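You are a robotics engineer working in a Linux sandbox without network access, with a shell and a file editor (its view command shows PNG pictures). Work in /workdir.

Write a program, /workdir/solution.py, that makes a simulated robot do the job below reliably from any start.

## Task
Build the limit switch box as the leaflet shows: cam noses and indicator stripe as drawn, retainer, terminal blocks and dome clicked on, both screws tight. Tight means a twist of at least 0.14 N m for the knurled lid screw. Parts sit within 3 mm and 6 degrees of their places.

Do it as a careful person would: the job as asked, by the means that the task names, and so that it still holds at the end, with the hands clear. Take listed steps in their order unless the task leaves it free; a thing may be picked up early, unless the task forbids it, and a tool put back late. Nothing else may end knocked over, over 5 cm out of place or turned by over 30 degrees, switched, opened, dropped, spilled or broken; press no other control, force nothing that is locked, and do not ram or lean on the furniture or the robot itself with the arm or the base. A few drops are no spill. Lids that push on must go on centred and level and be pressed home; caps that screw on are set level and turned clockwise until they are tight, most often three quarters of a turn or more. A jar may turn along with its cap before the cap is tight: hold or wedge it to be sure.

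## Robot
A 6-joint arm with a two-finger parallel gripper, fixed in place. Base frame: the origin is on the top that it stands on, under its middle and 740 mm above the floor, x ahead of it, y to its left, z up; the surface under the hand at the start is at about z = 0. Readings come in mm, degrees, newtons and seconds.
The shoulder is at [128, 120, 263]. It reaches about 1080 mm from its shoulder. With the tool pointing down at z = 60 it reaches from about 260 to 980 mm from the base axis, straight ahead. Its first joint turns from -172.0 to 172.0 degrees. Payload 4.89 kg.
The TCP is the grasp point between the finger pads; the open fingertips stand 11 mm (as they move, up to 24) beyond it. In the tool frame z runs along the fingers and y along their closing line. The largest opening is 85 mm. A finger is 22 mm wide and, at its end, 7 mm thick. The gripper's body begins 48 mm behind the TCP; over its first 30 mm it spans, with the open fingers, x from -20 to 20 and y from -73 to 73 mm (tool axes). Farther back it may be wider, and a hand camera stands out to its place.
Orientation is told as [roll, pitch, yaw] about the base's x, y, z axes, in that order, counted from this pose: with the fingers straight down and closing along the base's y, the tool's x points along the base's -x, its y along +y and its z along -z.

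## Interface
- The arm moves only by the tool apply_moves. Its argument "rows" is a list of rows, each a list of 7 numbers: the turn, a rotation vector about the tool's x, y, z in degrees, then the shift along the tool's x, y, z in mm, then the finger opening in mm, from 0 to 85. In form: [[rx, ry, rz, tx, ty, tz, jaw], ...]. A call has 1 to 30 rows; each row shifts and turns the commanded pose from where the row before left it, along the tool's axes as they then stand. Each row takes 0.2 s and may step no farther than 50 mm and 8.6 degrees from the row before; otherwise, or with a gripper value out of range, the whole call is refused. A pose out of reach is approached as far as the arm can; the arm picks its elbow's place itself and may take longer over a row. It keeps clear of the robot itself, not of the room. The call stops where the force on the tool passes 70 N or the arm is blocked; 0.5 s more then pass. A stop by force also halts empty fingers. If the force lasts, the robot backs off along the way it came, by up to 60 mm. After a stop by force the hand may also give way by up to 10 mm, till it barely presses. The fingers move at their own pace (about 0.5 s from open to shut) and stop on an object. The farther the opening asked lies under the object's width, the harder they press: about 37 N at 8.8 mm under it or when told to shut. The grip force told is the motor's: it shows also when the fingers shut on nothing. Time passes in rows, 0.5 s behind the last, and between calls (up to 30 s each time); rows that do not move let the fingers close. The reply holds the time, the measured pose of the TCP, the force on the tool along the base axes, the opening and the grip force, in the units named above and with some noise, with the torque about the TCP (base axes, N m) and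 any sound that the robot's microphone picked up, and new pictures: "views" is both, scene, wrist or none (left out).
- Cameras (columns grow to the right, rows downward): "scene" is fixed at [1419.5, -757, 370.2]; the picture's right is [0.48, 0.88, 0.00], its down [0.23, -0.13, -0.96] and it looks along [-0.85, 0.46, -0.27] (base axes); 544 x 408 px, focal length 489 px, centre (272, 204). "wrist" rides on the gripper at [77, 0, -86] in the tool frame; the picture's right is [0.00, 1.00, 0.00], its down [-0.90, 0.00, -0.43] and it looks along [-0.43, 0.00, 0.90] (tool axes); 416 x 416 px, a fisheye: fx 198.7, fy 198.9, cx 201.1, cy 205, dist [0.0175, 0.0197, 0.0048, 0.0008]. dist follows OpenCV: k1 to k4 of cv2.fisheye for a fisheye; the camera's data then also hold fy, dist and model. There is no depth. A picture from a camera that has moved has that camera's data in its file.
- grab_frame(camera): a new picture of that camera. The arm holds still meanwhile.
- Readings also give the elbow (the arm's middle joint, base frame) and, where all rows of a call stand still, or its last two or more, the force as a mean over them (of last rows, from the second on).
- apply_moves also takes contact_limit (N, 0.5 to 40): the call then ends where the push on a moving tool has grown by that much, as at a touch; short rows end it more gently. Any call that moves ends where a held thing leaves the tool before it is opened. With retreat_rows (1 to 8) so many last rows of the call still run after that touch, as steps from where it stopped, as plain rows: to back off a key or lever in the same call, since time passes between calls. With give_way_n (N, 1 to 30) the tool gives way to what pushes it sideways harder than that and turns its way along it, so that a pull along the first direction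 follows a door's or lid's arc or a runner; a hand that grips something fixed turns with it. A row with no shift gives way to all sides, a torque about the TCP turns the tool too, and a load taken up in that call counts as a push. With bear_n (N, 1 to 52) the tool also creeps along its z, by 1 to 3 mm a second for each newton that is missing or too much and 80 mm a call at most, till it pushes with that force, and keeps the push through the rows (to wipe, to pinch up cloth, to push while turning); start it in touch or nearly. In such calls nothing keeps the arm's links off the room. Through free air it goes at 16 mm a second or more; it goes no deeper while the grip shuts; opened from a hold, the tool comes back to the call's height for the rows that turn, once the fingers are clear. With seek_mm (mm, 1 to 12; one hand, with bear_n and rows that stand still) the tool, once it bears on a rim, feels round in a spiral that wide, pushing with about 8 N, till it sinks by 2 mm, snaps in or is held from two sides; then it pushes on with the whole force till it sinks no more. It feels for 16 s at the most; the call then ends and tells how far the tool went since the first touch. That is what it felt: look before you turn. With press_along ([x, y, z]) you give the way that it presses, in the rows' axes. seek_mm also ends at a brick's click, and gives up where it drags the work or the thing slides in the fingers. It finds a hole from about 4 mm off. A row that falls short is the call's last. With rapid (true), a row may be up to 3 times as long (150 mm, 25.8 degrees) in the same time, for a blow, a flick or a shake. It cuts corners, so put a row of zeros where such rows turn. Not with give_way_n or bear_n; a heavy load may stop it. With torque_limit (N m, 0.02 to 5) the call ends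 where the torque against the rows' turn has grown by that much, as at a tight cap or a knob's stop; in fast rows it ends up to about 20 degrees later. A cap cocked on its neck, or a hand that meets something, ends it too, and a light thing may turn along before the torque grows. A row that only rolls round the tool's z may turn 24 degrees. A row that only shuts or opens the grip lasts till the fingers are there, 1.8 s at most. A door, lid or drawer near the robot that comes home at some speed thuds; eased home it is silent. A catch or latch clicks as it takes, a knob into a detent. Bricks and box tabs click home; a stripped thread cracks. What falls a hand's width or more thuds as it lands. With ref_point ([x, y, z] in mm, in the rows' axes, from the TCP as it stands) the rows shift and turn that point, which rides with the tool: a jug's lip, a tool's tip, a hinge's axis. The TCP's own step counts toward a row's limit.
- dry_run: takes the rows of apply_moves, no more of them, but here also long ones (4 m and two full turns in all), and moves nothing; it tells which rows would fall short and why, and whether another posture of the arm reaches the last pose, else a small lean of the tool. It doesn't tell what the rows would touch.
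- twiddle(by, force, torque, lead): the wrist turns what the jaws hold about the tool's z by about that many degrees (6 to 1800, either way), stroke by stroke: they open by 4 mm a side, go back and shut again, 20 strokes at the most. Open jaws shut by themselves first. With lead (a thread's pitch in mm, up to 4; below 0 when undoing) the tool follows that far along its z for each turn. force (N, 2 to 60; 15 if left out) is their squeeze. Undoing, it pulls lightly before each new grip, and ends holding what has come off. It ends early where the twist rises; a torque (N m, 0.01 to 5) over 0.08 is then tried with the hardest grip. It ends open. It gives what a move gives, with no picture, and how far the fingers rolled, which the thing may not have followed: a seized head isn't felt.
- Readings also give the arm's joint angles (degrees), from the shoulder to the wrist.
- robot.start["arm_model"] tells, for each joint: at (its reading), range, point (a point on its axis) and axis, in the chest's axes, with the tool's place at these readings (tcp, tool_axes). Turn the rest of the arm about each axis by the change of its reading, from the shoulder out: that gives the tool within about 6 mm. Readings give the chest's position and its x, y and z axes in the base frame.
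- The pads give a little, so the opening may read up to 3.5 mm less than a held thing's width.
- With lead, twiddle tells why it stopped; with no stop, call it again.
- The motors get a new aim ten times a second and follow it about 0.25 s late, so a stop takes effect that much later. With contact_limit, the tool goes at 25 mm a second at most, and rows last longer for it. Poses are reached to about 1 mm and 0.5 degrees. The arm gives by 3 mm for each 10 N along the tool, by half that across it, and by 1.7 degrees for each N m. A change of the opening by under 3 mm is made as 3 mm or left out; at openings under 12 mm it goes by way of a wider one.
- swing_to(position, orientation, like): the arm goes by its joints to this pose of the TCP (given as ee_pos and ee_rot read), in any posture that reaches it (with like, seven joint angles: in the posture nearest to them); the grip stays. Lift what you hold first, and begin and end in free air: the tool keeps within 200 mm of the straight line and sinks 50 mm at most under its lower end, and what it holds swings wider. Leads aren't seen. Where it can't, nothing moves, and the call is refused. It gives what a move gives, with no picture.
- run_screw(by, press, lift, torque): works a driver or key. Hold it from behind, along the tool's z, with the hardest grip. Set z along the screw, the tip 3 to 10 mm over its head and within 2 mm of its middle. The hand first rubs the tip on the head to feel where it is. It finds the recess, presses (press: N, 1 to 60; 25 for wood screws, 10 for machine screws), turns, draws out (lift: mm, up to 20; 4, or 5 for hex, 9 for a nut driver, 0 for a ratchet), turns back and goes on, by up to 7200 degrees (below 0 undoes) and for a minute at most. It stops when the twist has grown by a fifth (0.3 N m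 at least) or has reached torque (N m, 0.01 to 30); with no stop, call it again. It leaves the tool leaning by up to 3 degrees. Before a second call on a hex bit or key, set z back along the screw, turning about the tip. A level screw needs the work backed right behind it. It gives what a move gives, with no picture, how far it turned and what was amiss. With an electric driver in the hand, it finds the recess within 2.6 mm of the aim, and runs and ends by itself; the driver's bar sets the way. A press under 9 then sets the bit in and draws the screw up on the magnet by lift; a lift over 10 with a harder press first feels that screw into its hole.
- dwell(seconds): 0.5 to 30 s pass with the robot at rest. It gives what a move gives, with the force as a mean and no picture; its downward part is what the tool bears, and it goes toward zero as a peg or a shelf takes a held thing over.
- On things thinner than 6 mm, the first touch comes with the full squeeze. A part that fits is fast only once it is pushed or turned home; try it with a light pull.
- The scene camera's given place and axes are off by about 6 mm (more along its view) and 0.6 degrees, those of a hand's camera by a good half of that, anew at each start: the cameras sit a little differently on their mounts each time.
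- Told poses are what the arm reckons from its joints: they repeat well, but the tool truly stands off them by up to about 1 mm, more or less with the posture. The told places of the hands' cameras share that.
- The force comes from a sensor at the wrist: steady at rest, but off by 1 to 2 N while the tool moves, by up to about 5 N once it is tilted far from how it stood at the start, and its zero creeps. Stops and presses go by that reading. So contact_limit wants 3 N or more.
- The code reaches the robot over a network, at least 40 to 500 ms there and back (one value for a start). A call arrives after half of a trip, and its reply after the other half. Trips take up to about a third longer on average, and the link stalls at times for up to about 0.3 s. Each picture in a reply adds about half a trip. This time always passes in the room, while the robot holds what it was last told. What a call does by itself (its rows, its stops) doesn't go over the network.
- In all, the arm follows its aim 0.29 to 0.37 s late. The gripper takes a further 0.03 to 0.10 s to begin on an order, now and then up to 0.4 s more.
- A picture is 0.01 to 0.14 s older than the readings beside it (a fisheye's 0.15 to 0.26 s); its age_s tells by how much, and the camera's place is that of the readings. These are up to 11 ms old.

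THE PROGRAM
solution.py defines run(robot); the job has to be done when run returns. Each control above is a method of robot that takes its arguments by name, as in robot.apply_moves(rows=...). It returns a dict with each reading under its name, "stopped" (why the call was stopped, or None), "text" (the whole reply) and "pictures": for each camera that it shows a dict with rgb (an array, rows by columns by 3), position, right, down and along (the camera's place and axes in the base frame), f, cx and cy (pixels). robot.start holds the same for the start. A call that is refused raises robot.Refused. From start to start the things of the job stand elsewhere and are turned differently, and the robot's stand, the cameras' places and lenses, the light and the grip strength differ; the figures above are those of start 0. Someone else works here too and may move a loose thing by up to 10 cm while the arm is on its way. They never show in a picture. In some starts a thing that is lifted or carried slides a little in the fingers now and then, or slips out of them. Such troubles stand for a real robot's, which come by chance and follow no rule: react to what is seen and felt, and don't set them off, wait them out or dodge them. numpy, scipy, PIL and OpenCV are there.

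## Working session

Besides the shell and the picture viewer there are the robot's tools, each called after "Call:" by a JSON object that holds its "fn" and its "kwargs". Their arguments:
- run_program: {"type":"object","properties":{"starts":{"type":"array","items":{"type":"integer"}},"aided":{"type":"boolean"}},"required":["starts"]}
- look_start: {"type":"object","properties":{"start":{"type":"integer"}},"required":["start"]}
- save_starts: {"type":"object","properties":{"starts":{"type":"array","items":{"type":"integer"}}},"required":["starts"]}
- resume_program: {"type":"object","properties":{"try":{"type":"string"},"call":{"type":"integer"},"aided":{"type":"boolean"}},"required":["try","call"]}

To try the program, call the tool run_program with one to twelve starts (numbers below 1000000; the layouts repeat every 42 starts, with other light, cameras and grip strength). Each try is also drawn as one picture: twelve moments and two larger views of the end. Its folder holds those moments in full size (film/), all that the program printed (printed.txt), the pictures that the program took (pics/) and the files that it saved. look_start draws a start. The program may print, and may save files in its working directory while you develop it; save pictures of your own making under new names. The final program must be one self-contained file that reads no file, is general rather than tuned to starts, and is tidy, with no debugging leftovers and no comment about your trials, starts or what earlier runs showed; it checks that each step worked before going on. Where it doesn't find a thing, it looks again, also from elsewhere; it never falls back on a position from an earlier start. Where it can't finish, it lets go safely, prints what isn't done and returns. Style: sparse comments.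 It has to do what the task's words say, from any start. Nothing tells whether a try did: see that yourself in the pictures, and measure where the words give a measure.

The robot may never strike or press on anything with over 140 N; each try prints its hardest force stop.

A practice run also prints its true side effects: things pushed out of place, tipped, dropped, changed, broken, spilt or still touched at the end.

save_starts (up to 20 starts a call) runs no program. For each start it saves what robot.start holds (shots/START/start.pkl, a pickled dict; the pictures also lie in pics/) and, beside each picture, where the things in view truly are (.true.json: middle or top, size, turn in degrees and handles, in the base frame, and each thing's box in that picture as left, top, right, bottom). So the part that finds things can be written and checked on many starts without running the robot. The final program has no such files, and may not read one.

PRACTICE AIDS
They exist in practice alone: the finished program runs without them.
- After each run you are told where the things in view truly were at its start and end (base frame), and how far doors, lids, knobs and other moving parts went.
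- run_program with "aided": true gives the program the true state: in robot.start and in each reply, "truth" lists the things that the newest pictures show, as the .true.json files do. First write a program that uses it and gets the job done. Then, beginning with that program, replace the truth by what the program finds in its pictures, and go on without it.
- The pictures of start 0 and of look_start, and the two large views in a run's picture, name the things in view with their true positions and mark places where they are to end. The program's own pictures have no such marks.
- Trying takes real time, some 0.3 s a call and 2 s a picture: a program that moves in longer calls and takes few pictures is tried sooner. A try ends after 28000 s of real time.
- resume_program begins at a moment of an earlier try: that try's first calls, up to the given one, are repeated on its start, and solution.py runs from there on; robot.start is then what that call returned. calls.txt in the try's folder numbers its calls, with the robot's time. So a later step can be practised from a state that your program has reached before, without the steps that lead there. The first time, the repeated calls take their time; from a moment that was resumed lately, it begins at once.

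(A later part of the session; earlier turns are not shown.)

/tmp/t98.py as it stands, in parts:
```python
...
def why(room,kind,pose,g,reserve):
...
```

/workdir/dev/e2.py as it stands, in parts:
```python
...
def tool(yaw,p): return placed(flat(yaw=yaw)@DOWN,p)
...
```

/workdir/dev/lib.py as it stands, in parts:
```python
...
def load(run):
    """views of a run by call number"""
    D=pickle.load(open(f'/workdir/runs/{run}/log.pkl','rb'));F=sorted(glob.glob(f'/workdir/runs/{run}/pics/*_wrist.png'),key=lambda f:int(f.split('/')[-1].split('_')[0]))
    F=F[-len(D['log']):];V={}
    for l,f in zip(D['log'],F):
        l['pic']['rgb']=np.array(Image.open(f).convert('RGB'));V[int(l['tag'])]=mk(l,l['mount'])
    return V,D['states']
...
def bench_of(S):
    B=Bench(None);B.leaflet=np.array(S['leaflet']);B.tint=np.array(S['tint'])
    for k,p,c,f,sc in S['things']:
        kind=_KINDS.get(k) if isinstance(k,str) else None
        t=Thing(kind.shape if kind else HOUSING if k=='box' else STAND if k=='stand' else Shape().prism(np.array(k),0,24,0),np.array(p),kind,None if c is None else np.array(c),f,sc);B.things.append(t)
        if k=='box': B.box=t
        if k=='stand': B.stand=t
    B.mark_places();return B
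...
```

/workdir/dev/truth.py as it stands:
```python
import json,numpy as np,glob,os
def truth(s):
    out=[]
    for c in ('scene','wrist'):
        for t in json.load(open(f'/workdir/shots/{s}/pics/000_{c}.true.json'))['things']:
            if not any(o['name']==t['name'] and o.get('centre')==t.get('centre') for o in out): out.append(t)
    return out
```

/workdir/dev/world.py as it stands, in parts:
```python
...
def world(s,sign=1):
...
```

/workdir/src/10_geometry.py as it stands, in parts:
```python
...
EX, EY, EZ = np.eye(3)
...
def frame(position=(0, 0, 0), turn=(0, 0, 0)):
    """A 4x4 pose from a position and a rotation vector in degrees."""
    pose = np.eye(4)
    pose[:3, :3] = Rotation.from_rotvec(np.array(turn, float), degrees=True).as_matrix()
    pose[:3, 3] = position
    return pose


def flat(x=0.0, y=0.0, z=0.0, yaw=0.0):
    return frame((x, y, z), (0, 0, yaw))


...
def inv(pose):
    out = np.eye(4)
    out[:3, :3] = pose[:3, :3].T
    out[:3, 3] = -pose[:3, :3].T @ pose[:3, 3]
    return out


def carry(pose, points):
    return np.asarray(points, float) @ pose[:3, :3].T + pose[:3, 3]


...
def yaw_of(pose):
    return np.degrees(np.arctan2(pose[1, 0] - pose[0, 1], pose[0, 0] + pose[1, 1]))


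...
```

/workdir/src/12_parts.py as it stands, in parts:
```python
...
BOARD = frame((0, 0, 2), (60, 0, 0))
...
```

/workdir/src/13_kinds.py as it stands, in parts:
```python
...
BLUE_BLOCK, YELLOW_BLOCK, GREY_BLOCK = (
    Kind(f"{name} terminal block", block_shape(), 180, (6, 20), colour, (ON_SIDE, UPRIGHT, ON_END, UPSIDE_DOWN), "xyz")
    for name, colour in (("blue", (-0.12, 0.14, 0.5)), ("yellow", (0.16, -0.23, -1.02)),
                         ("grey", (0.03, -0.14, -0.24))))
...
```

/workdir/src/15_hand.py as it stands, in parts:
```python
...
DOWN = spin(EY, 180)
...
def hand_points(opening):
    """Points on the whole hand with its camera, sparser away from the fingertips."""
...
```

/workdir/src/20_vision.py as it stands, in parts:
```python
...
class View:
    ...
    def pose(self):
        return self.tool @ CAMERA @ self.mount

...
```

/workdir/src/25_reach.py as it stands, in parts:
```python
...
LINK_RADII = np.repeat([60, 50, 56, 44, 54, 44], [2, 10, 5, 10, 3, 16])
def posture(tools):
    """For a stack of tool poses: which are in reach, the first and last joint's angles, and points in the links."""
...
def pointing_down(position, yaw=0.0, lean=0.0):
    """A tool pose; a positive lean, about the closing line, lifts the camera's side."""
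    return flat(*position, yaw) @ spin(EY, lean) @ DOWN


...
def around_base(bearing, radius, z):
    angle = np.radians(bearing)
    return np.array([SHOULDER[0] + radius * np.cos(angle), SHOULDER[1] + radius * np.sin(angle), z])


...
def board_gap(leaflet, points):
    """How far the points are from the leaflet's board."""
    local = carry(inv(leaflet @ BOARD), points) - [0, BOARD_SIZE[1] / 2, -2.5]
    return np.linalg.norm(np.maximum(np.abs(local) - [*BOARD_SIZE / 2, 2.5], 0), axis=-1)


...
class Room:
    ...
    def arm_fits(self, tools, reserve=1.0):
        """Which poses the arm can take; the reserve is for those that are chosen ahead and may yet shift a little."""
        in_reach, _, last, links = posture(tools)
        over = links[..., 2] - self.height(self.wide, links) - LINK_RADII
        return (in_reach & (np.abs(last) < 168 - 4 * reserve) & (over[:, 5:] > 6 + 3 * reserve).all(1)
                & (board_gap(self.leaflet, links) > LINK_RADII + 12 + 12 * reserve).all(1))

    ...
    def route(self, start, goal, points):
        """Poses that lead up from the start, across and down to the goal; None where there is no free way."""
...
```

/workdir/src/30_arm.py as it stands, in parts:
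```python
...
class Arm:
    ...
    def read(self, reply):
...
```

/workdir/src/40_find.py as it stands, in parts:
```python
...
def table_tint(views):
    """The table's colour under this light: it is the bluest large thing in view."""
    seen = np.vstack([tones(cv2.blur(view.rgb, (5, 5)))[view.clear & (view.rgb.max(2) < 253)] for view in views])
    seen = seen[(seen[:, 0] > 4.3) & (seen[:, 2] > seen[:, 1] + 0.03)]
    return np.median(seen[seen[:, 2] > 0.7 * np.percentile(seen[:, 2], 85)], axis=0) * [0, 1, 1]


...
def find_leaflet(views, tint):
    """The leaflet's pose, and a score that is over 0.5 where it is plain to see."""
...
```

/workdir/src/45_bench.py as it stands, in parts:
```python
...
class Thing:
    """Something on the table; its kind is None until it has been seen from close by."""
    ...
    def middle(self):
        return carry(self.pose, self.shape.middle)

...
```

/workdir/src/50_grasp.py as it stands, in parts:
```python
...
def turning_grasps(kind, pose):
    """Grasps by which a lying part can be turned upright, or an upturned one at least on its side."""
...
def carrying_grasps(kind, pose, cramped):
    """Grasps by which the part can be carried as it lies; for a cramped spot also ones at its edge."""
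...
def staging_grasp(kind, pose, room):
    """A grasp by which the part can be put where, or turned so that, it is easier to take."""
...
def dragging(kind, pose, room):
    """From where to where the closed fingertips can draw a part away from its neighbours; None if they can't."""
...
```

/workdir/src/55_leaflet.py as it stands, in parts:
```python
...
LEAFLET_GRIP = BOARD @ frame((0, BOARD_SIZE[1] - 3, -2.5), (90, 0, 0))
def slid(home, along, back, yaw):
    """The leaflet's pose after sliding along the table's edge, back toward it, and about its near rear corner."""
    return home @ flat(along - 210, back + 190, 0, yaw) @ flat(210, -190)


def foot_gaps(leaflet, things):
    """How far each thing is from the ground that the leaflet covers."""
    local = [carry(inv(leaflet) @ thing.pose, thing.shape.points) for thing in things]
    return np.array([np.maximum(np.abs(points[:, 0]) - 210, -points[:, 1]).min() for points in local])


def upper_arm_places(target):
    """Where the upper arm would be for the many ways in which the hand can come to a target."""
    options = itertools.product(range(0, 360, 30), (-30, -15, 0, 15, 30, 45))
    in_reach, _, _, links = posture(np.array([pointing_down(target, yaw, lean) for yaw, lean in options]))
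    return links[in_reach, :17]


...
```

```bash
cd /workdir && cat > /tmp/t98b.py <<'E'
exec(open('/workdir/dev/lib.py').read())
D=pickle.load(open('/workdir/runs/026_start98/log.pkl','rb'))
for n in (0,8):
    S=D['states'][n];b=bench_of(S);home=b.leaflet;things=b.things;offset=(0,0,0);box=b.box.pose
    things = [thing for thing in things if carry(inv(home), thing.middle)[1] < 110]
    targets = [thing.middle * [1, 1, 0] + 30 * EZ for thing in things] + [around_base(-80, 500, 300)]
    arms = [links for links in map(upper_arm_places, targets) if len(links)]
    gaps = foot_gaps(slid(home, *offset), things)
    print([(t.kind.name if t.kind else '?',t.middle[:2].round().tolist(),round(g)) for t,g in zip(things,gaps) if g<120])
    for off in [(0,0,0),(20,0,0),(40,0,0),(40,20,0),(60,20,0),(100,20,0),(40,40,0),(60,40,10),(120,40,0)]:
        shares=np.array([(board_gap(slid(home, *off), links) > LINK_RADII[:17] + 26).all(1).mean() for links in arms])
        print(off,np.maximum(.6-shares,0).sum().round(2),np.sort(shares)[:3],(foot_gaps(slid(home,*off),things)-np.minimum(gaps,14)+4).min().round())
E
python3 /tmp/t98b.py; sed -n 1,45p runs/026_start98/trace.txt | grep '^#'; grep -n "LEAFLET\b\|LEAFLET_BULK\|BOARD" src/12_parts.py
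```

```text
[('?', [551.0, -270.0], 40), ('?', [764.0, -153.0], 6), ('shaft', [714.0, -153.0], 26), ('lid', [297.0, -282.0], 60), ('?', [735.0, -281.0], 84), ('?', [188.0, -266.0], 73), ('?', [752.0, -100.0], 48)]
(0, 0, 0) 1.88 [0.   0.18 0.27] 4.0
(20, 0, 0) 1.25 [0.04 0.24 0.27] -16.0
(40, 0, 0) 0.33 [0.27 0.78 0.86] -36.0
(40, 20, 0) 0.46 [0.14 0.82 0.82] -27.0
(60, 20, 0) 0.37 [0.23 0.86 0.88] -27.0
(100, 20, 0) 0.1 [0.5  0.9  0.95] -62.0
(40, 40, 0) 0.68 [0.   0.52 0.81] -7.0
(60, 40, 10) 0.46 [0.14 0.62 0.89] 2.0
(120, 40, 0) 0.0 [0.64 0.9  0.96] -69.0
[('?', [551.0, -270.0], 40), ('?', [764.0, -153.0], 6), ('lid', [297.0, -282.0], 60), ('?', [188.0, -266.0], 73), ('?', [752.0, -100.0], 48), ('bush', [551.0, -270.0], 83), ('shaft', [551.0, -270.0], 88), ('red cam', [549.0, -270.0], 82), ('spacer', [550.0, -269.0], 82), ('green cam', [551.0, -273.0], 83), ('microswitch', [513.0, -270.0], 77), ('insulator', [510.0, -270.0], 77), ('microswitch', [513.0, -270.0], 78)]
(0, 0, 0) 1.02 [0.   0.18 0.61] 4.0
(20, 0, 0) 0.93 [0.04 0.24 0.73] -16.0
(40, 0, 0) 0.0 [0.86 0.9  0.97] -36.0
(40, 20, 0) 0.0 [0.82 0.89 0.95] -27.0
(60, 20, 0) 0.0 [0.86 0.94 0.97] -27.0
(100, 20, 0) 0.0 [0.95 0.97 1.  ] -62.0
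(40, 40, 0) 0.0 [0.81 0.89 0.95] -7.0
(60, 40, 10) 0.0 [0.89 0.97 0.97] 2.0
(120, 40, 0) 0.0 [0.96 0.97 1.  ] -69.0
# 23 large [ 292.5 -288.1] 1 [0.27, 0.25, 0.7]
# 25 large [ 552.5 -275. ] 2 [0.75, 0.28, 0.39]
# 27 large [ 767.5 -156.2] 2 [0.11, 0.37, 0.15]
# 39 way []
103:BOARD = frame((0, 0, 2), (60, 0, 0))
104:BOARD_SIZE = np.array([420.0, 305.0])
105:LEAFLET = Shape(8.0).prism(rect(*BOARD_SIZE, y=152.5), -5, 0, pose=BOARD).prism(rect(420, 185, y=97.5), 0, 3)
114:            shape.prism(rect(105, 25.4, x=x, y=y), -6, 0, 0, pose=BOARD)
118:LEAFLET_BULK = leaflet_bulk()
```

View /workdir/runs/026_start98/film.png

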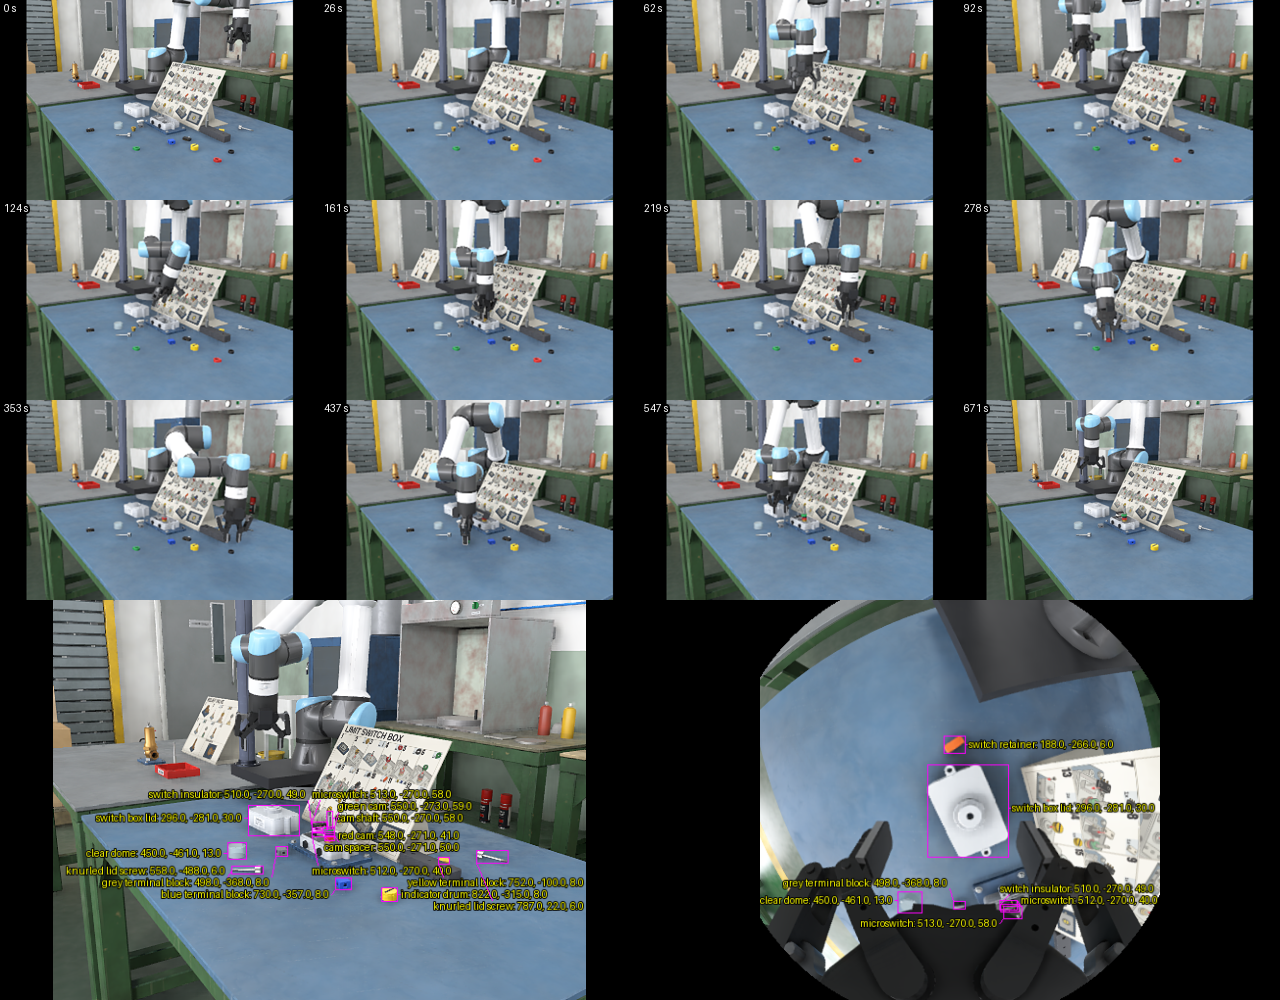

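```bash
cd /workdir && sed -n '/^import collections/,/return .ok./p' /tmp/t98.py > dev/why.py && cat > /tmp/t69.py <<'E'
exec(open('/workdir/dev/lib.py').read());exec(open('/workdir/dev/why.py').read());exec(open('/workdir/dev/world.py').read())
D=pickle.load(open('/workdir/runs/026_start69/log.pkl','rb'));S=D['states'][11];b=bench_of(S)
w=world(27);t0=[t for t in w.things if t.kind is GREY_BLOCK][0];print(t0.pose.round(1))
for dp in [(0,0,0),(998-t0.pose[0,3],-406.5-t0.pose[1,3],-.8)]:
  th=Thing(t0.shape,frame(dp)@t0.pose,GREY_BLOCK);print(th.middle)
  b.things=[t for t in b.things if np.linalg.norm(t.middle[:2]-th.middle[:2])>20]+[th]
  room=b.room(th)
  for cr in (0,1):
    G=[g for g in carrying_grasps(th.kind,th.pose,cr) if np.isfinite(g.cost)]
    print(collections.Counter(why(room,th.kind,th.pose,g,.4) for g in G))
    print([(round(yaw_of(g.tool@DOWN)),g.lean,round(g.cost)) for g in G if why(room,th.kind,th.pose,g,.4)=='ok'])
  G=[g for g in turning_grasps(th.kind,th.pose) if np.isfinite(g.cost)];print(collections.Counter(why(room,th.kind,th.pose,g,.4) for g in G))
  print(staging_grasp(th.kind,th.pose,room) is not None, dragging(th.kind,th.pose,room))
E
python3 /tmp/t69.py; cat > /tmp/t70.py <<'E'
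exec(open('/workdir/dev/lib.py').read());exec(open('/workdir/dev/why.py').read());exec(open('/workdir/dev/world.py').read())
V,S=load('026_start70');views=list(V.values());tint=table_tint(views[:3]);L,sc=find_leaflet(views[:3],tint);print(L[:3,3],yaw_of(L),sc)
b=world(28);b.leaflet=L;room=b.room()
start=views[-1].tool
grip=LEAFLET_GRIP
for g in (grip,grip@flat(yaw=180)):
    goal=L@g@frame((0,0,-50));print(goal[:3,3],posture(goal[None])[:3],room.arm_fits(goal[None],0),room.route(start,goal,hand_points(50)) is not None,room.route(room.hub,goal,hand_points(50)) is not None)
for v in views: print(v.tool[:3,3],posture(v.tool[None])[:3],(board_gap(L,posture(v.tool[None])[3])-LINK_RADII).min())
E
python3 /tmp/t70.py
```

```text
[[  -0.8    0.    -0.6  998.1]
 [  -0.6   -0.     0.8 -406.4]
 [   0.     1.     0.     8. ]
 [   0.     0.     0.     1. ]]
[ 991. -398.    8.]
Counter({'reach:span': 300, 'board': 33, 'reach:last': 26, 'over': 5})
[]
Counter({'reach:span': 822, 'reach:last': 64, 'board': 21})
[]
Counter({'reach:span': 12, 'board': 11, 'reach:last': 5, 'over': 2})
False None
[ 990.93 -398.07    7.2 ]
Counter({'reach:span': 300, 'board': 33, 'reach:last': 26, 'over': 5})
[]
Counter({'reach:span': 822, 'reach:last': 64, 'board': 21})
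[]
Counter({'reach:span': 12, 'board': 11, 'reach:last': 5, 'over': 2})
False None
[490.38 -78.04   0.01] 2.848568160345505 0.838065305680951
[481.52  99.91 305.6 ] (array([False]), array([11.44]), array([-170.11])) [False] False False
[481.52  99.91 305.6 ] (array([ True]), array([11.44]), array([9.89])) [ True] False True
[ 209.1 -498.3  490.1] (array([ True]), array([-88.41]), array([-0.29])) 14.955971391465454
[ 209.23 -498.21  489.74] (array([ True]), array([-88.25]), array([-120.17])) 14.707388974230483
[ 209.19 -498.5   489.76] (array([ True]), array([-88.28]), array([119.76])) 14.76310088477264
[ 162.16 -168.6   315.47] (array([ True]), array([-101.3]), array([-22.8])) 33.103757773430516
[ 163.5  -420.87  315.7 ] (array([ True]), array([-94.1]), array([1.74])) 24.970975054306606
```

```bash
cd /workdir && cat >> /tmp/t70.py <<'E'
for r,h in ((500,315),(400,500),(330,560)):
  T=np.array([pointing_down(around_base(a,r,h),a) for a in range(-80,30,5)]);ok,first,last,links=posture(T);g=board_gap(L,links)-LINK_RADII
  print(r,h,ok.all(),[(round(f),round(x[:2].min()),round(x[2:].min())) for f,x in zip(first,g)][:14])
print('corner distance per layout, start first')
import pickle as pk
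for s in range(42):
    L=world(s).leaflet;c=carry(L@BOARD,(-210,305,0));
    T=np.array([pointing_down(around_base(a,400,500),a) for a in range(-80,60,2)]);ok,first,last,links=posture(T);g=(board_gap(L,links)-LINK_RADII).min(1)
    st=pk.load(open(f'/workdir/shots/{s}/start.pkl','rb'))
    if g.min()<30: print(s,round(g.min()),round(first[g.argmin()]),st['joint angles'][0] if 'joint angles' in st else [k for k in st][:20], st['ee_pos'])
E
python3 /tmp/t70.py | tail -22; grep -n "^# .*\(way\|leaflet\)" runs/026_start69/trace.txt | head -8;  cat src/30_arm.py
```

```text
corner distance per layout, start first
1 -60 -88 -4.8 [619.6, 87.1, 352.8]
2 -45 -72 3.4 [620.7, 168.0, 353.0]
4 4 -88 -44.0 [474.4, -214.0, 337.0]
6 0 -74 -30.1 [518.6, -111.3, 341.4]
7 -20 -82 -1.2 [621.4, 122.2, 353.2]
10 29 -22 -32.3 [452.8, -89.9, 363.2]
11 -18 -72 -10.4 [581.8, 40.9, 299.0]
12 -19 -86 -36.7 [419.8, -100.7, 313.3]
17 -26 -100 -31.0 [430.1, -66.1, 304.3]
20 -36 -68 -3.8 [619.8, 97.3, 353.0]
21 22 -2 31.1 [392.5, 357.2, 356.6]
22 -60 -24 6.4 [418.9, 175.7, 337.1]
28 3 -76 -85.6 [236.6, -542.7, 341.8]
29 -26 -86 -6.7 [618.1, 69.4, 353.1]
30 -60 -80 -13.4 [607.5, 7.4, 352.8]
32 -14 -80 -54.6 [456.2, -325.7, 317.0]
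34 -60 -94 -6.5 [618.1, 70.8, 353.1]
35 1 -80 -32.0 [466.5, -95.7, 303.9]
36 -43 -72 -30.8 [579.1, -153.2, 373.1]
39 -28 -88 -82.1 [273.6, -568.2, 293.6]
41 22 -92 -92.9 [164.5, -593.5, 311.7]
42:# 38 way []
61:# 53 way []
602:# 414 way []
604:# 414 way []
611:# 418 way []
613:# 418 way []
620:# 422 way []
622:# 422 way []


# ---------------------------------------------------------------- the arm

STILL = [0.0] * 6
TIGHT_TWIST, THREAD_PITCH = 0.21, 0.8


class Arm:
    """Keeps track of the commanded pose and turns poses into rows."""

    def __init__(self, robot):
        self.robot = robot
        self.mount, self.camera_offsets, self.clicked = np.eye(4), [], False
        self.read(robot.start)
        self.aim, self.doubt, self.jaw = self.pose.copy(), 0.3, 85.0

    def read(self, reply):
        self.reply = reply
        self.pose = placed(DOWN, reply["ee_pos"])
        self.pose[:3, :3] = Rotation.from_euler("xyz", reply["ee_rot"], degrees=True).as_matrix() @ DOWN[:3, :3]
        self.opening = reply["opening"]
        self.stopped = reply["stopped"] or any(words in reply["text"] for words in ("out of reach", "leant on"))
        self.force = np.array(reply.get("mean force", reply["contact_force"]))
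        self.clicked |= any(sound in reply["text"].partition("heard:")[2] for sound in ("snap", "click"))
        return reply

    def rows(self, path, speed):
        rows, at = [], self.aim
        for goal in path:
            distance, angle = apart(at, goal)
            turn = turn_of(inv(at) @ goal)
            n = int(np.ceil(max(distance / (0.2 * speed), angle / 8.5) - 1e-4))
            shift = (goal[:3, 3] - at[:3, 3]) / max(n, 1)
            for _ in range(n):
                rows.append([*(turn / n), *(shift @ at[:3, :3])])
                at = placed(at @ frame(turn=turn / n), at[:3, 3] + shift)
        return rows

    def send(self, rows, **options):
        return self.read(self.robot.apply_moves(rows=[[*map(float, row), self.jaw] for row in rows], **options))

    def move(self, *path, speed=248, settle=0, **options):
        """Follows the poses; tells whether it got to the last one."""
        rows = self.rows(path, speed) + [STILL] * settle
        turning = any(apart(self.aim, goal)[1] > 0.5 for goal in path)
        for first in range(0, len(rows), 30):
            self.send(rows[first:first + 30], **options)
            if self.stopped:
                self.lose_aim(turning)
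                return False
        self.aim = path[-1].copy()
        if settle and not options:
            self.learn_aim()
        return True

    def lose_aim(self, turned=True):
        self.aim, self.doubt = placed(self.pose if turned else self.aim, self.pose[:3, 3]), 1.0

    def learn_aim(self):
        """At rest in free air, the measured pose tells where the commanded one lies."""
        distance, angle = apart(self.aim, self.pose)
        if distance > 1.6 or angle > 0.9:
            self.aim, self.doubt = self.pose.copy(), 0.4
        else:
            gain = self.doubt ** 2 / (self.doubt ** 2 + 0.4 ** 2)
            self.aim[:3, 3] += gain * (self.pose[:3, 3] - self.aim[:3, 3])
            self.doubt = max(0.15, self.doubt * np.sqrt(1 - gain))

    def reach(self, *path, speed=248):
        """Like move, but comes to rest at the last pose and corrects what is left over."""
        arrived = self.move(*path, speed=speed, settle=3)
        distance, angle = apart(self.pose, path[-1])
        if arrived and (distance > 1.6 or angle > 0.9):
            arrived = self.move(path[-1], speed=speed, settle=3)
        return arrived

    def grip(self, opening):
        self.jaw = float(np.clip(opening, 0, 85))
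        self.send([STILL] * 3)

    def twiddle(self, angle):
        """Turns what is between the fingers clockwise; tells whether it ended by getting tight."""
        reply = self.read(self.robot.twiddle(by=angle, force=15, torque=TIGHT_TWIST, lead=THREAD_PITCH))
        self.lose_aim()
        self.jaw = self.opening
        return "rose to the torque" in reply["text"]

    def look(self):
        picture = self.robot.grab_frame(camera="wrist")["pictures"]["wrist"]
        told = frame(picture["position"])
        axes = np.column_stack([picture[key] for key in ("right", "down", "along")])
        told[:3, :3] = Rotation.from_matrix(axes).as_matrix()
        # The told camera and tool poses differ by a steady shift; the camera's is the later reading.
        tool = told @ inv(CAMERA)
        self.camera_offsets.append(tool[:3, 3] - self.pose[:3, 3])
        tool[:3, 3] -= np.median(self.camera_offsets[-25:], axis=0)
        return View(picture, tool, self.opening, self.mount)
```

```bash
cd /workdir && python3 /tmp/t70.py | sed -n 9,11p; cat >> /tmp/t69.py <<'E'
print(b.leaflet[:3,3],yaw_of(b.leaflet))
for g in list(carrying_grasps(th.kind,th.pose,0))+G:
    if np.isfinite(g.cost) and why(room,th.kind,th.pose,g,.4)=='board':
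        gap=board_gap(b.leaflet,posture(g.tool[None])[3][0])-LINK_RADII;print((round(gap.min()),int(gap.argmin()),round(g.lean)),end='')
A=upper_arm_places(th.middle*[1,1,0]+30*EZ);print(len(A),(board_gap(b.leaflet,A)-LINK_RADII[:17]).min(1).round())
E
python3 /tmp/t69.py | tail -3
```

```text
500 315 True [(-96, 28, 66), (-91, 18, 58), (-86, 11, 51), (-81, 6, 46), (-76, 4, 44), (-71, 5, 43), (-66, 9, 46), (-61, 16, 50), (-56, 25, 57), (-51, 36, 65), (-46, 49, 74), (-41, 62, 84), (-36, 75, 95), (-31, 89, 106)]
400 500 True [(-100, 36, 63), (-95, 26, 55), (-90, 17, 49), (-85, 10, 44), (-80, 5, 42), (-75, 3, 43), (-70, 5, 46), (-65, 10, 51), (-60, 18, 58), (-55, 27, 66), (-50, 39, 75), (-45, 51, 86), (-40, 64, 96), (-35, 78, 108)]
330 560 False [(-104, 46, 66), (-99, 35, 58), (-94, 25, 50), (-89, 16, 45), (-84, 9, 42), (-79, 5, 41), (-74, 4, 43), (-69, 6, 47), (-64, 11, 53), (-59, 19, 61), (-54, 29, 70), (-49, 40, 80), (-44, 53, 91), (-39, 66, 102)]
False None
[ 561.46 -143.42    1.94] -0.08412131437575839
(-26, 7, 32)(-21, 7, 40)(-23, 8, 48)(-42, 8, 40)(-45, 8, 48)(-20, 7, 24)(-4, 7, 32)(2, 7, 40)(2, 7, 48)(-21, 7, -40)(-26, 7, -32)(-12, 7, -40)(-16, 7, -32)(-32, 7, -24)(-42, 8, -40)(-4, 7, -40)(-8, 7, -32)(-24, 7, -24)(2, 7, -40)(-4, 7, -32)(-20, 7, -24)(7, 7, -40)(-4, 7, -32)(7, 7, -40)(-2, 7, -32)(5, 7, 48)(8, 7, 56)(-4, 7, 32)(7, 7, 40)(11, 6, 48)(-2, 7, 32)(7, 7, 40)(9, 7, 48)(-19, 7, 40)(-21, 8, 48)(-39, 8, 40)(-42, 8, 48)(-18, 7, -40)(-22, 7, -32)(-9, 7, -40)(-12, 7, -32)(-30, 7, -24)(-37, 8, -40)(-42, 8, -32)5 [-11. -47. -11.   2. -20.]
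```

```bash
cd /workdir && cat > /tmp/t69b.py <<'E'
exec(open('/workdir/dev/lib.py').read())
D=pickle.load(open('/workdir/runs/026_start69/log.pkl','rb'))
for n in (0,11):
    S=D['states'][n];b=bench_of(S);home=b.leaflet;things=b.things;offset=(0,0,0);box=b.box.pose
    things = [thing for thing in things if carry(inv(home), thing.middle)[1] < 110]
    targets = [thing.middle * [1, 1, 0] + 30 * EZ for thing in things] + [around_base(-80, 500, 300)]
    arms = [links for links in map(upper_arm_places, targets) if len(links)]
    gaps = foot_gaps(slid(home, *offset), things)
    print([(t.kind.name if t.kind else '?',t.middle[:2].round().tolist(),round(g)) for t,g in zip(things,gaps) if g<120])
    for off in [(0,0,0),(40,0,0),(60,0,0),(60,20,0),(100,20,0),(100,40,0),(140,40,0),(180,40,0),(60,40,10),(0,40,0),(0,0,20),(-40,0,0),(-40,0,20)]:
        shares=np.array([(board_gap(slid(home, *off), links) > LINK_RADII[:17] + 26).all(1).mean() for links in arms])
        A=upper_arm_places(np.array([991,-398,30.]))
        print(off,np.maximum(.6-shares,0).sum().round(2),np.sort(shares)[:3],(foot_gaps(slid(home,*off),things)-np.minimum(gaps,14)+4).min().round(),(board_gap(slid(home,*off),A)-LINK_RADII[:17]).min(1).round())
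E
python3 /tmp/t69b.py
```

```text
[('?', [716.0, -253.0], 90), ('shaft', [666.0, -253.0], 104), ('?', [561.0, -235.0], 69), ('?', [874.0, -225.0], 89), ('?', [485.0, -211.0], 52), ('?', [868.0, -155.0], 74), ('?', [788.0, -112.0], 6)]
(0, 0, 0) 0.76 [0.   0.44 0.81] 4.0 [-11. -47. -11.   2. -20.]
(40, 0, 0) 0.6 [0.   0.63 0.89] -36.0 [ 11. -32.  11.  26.  -2.]
(60, 0, 0) 0.4 [0.2  0.63 0.91] -46.0 [ 21. -32.  21.  35.   9.]
(60, 20, 0) 0.0 [0.6  0.74 0.95] -28.0 [ 36. -15.  36.  50.  22.]
(100, 20, 0) 0.0 [0.8  0.81 0.98] -28.0 [58.  1. 58. 74. 42.]
(100, 40, 0) 0.0 [0.8  0.81 0.98] -8.0 [73. 18. 73. 87. 57.]
(140, 40, 0) 0.0 [0.8  0.81 0.98] -8.0 [ 95.  27.  95. 110.  78.]
(180, 40, 0) 0.0 [0.8  0.81 0.98] -8.0 [108.  30. 108. 131.  87.]
(60, 40, 10) 0.0 [0.8  0.81 0.98] 55.0 [56.  5. 56. 70. 42.]
(0, 40, 0) 0.67 [0.2  0.33 0.84] 4.0 [ 19. -23.  19.  28.   9.]
(0, 0, 20) 0.72 [0.   0.48 0.89] 70.0 [ -3. -43.  -3.   9. -11.]
(-40, 0, 0) 1.09 [0.   0.26 0.45] 42.0 [-32. -47. -32. -21. -30.]
(-40, 0, 20) 1.03 [0.   0.26 0.51] 84.0 [-23. -48. -23. -13. -22.]
[('?', [716.0, -253.0], 90), ('?', [561.0, -235.0], 69), ('indicator drum', [867.0, -155.0], 80), ('?', [788.0, -112.0], 6)]
(0, 0, 0) 0.6 [0.   0.93 0.95] 4.0 [-11. -47. -11.   2. -20.]
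(40, 0, 0) 0.6 [0.   0.96 0.96] -36.0 [ 11. -32.  11.  26.  -2.]
(60, 0, 0) 0.4 [0.2  0.96 0.96] -46.0 [ 21. -32.  21.  35.   9.]
(60, 20, 0) 0.0 [0.6  0.96 0.96] -28.0 [ 36. -15.  36.  50.  22.]
(100, 20, 0) 0.0 [0.8 1.  1. ] -28.0 [58.  1. 58. 74. 42.]
(100, 40, 0) 0.0 [0.8 1.  1. ] -8.0 [73. 18. 73. 87. 57.]
(140, 40, 0) 0.0 [0.8 1.  1. ] -8.0 [ 95.  27.  95. 110.  78.]
(180, 40, 0) 0.0 [0.8 1.  1. ] -8.0 [108.  30. 108. 131.  87.]
(60, 40, 10) 0.0 [0.8 1.  1. ] 55.0 [56.  5. 56. 70. 42.]
(0, 40, 0) 0.4 [0.2  0.95 0.95] 4.0 [ 19. -23.  19.  28.   9.]
(0, 0, 20) 0.6 [0.   0.95 0.96] 91.0 [ -3. -43.  -3.   9. -11.]
(-40, 0, 0) 0.6 [0.   0.82 0.91] 44.0 [-32. -47. -32. -21. -30.]
(-40, 0, 20) 0.6 [0.   0.82 0.95] 105.0 [-23. -48. -23. -13. -22.]
```

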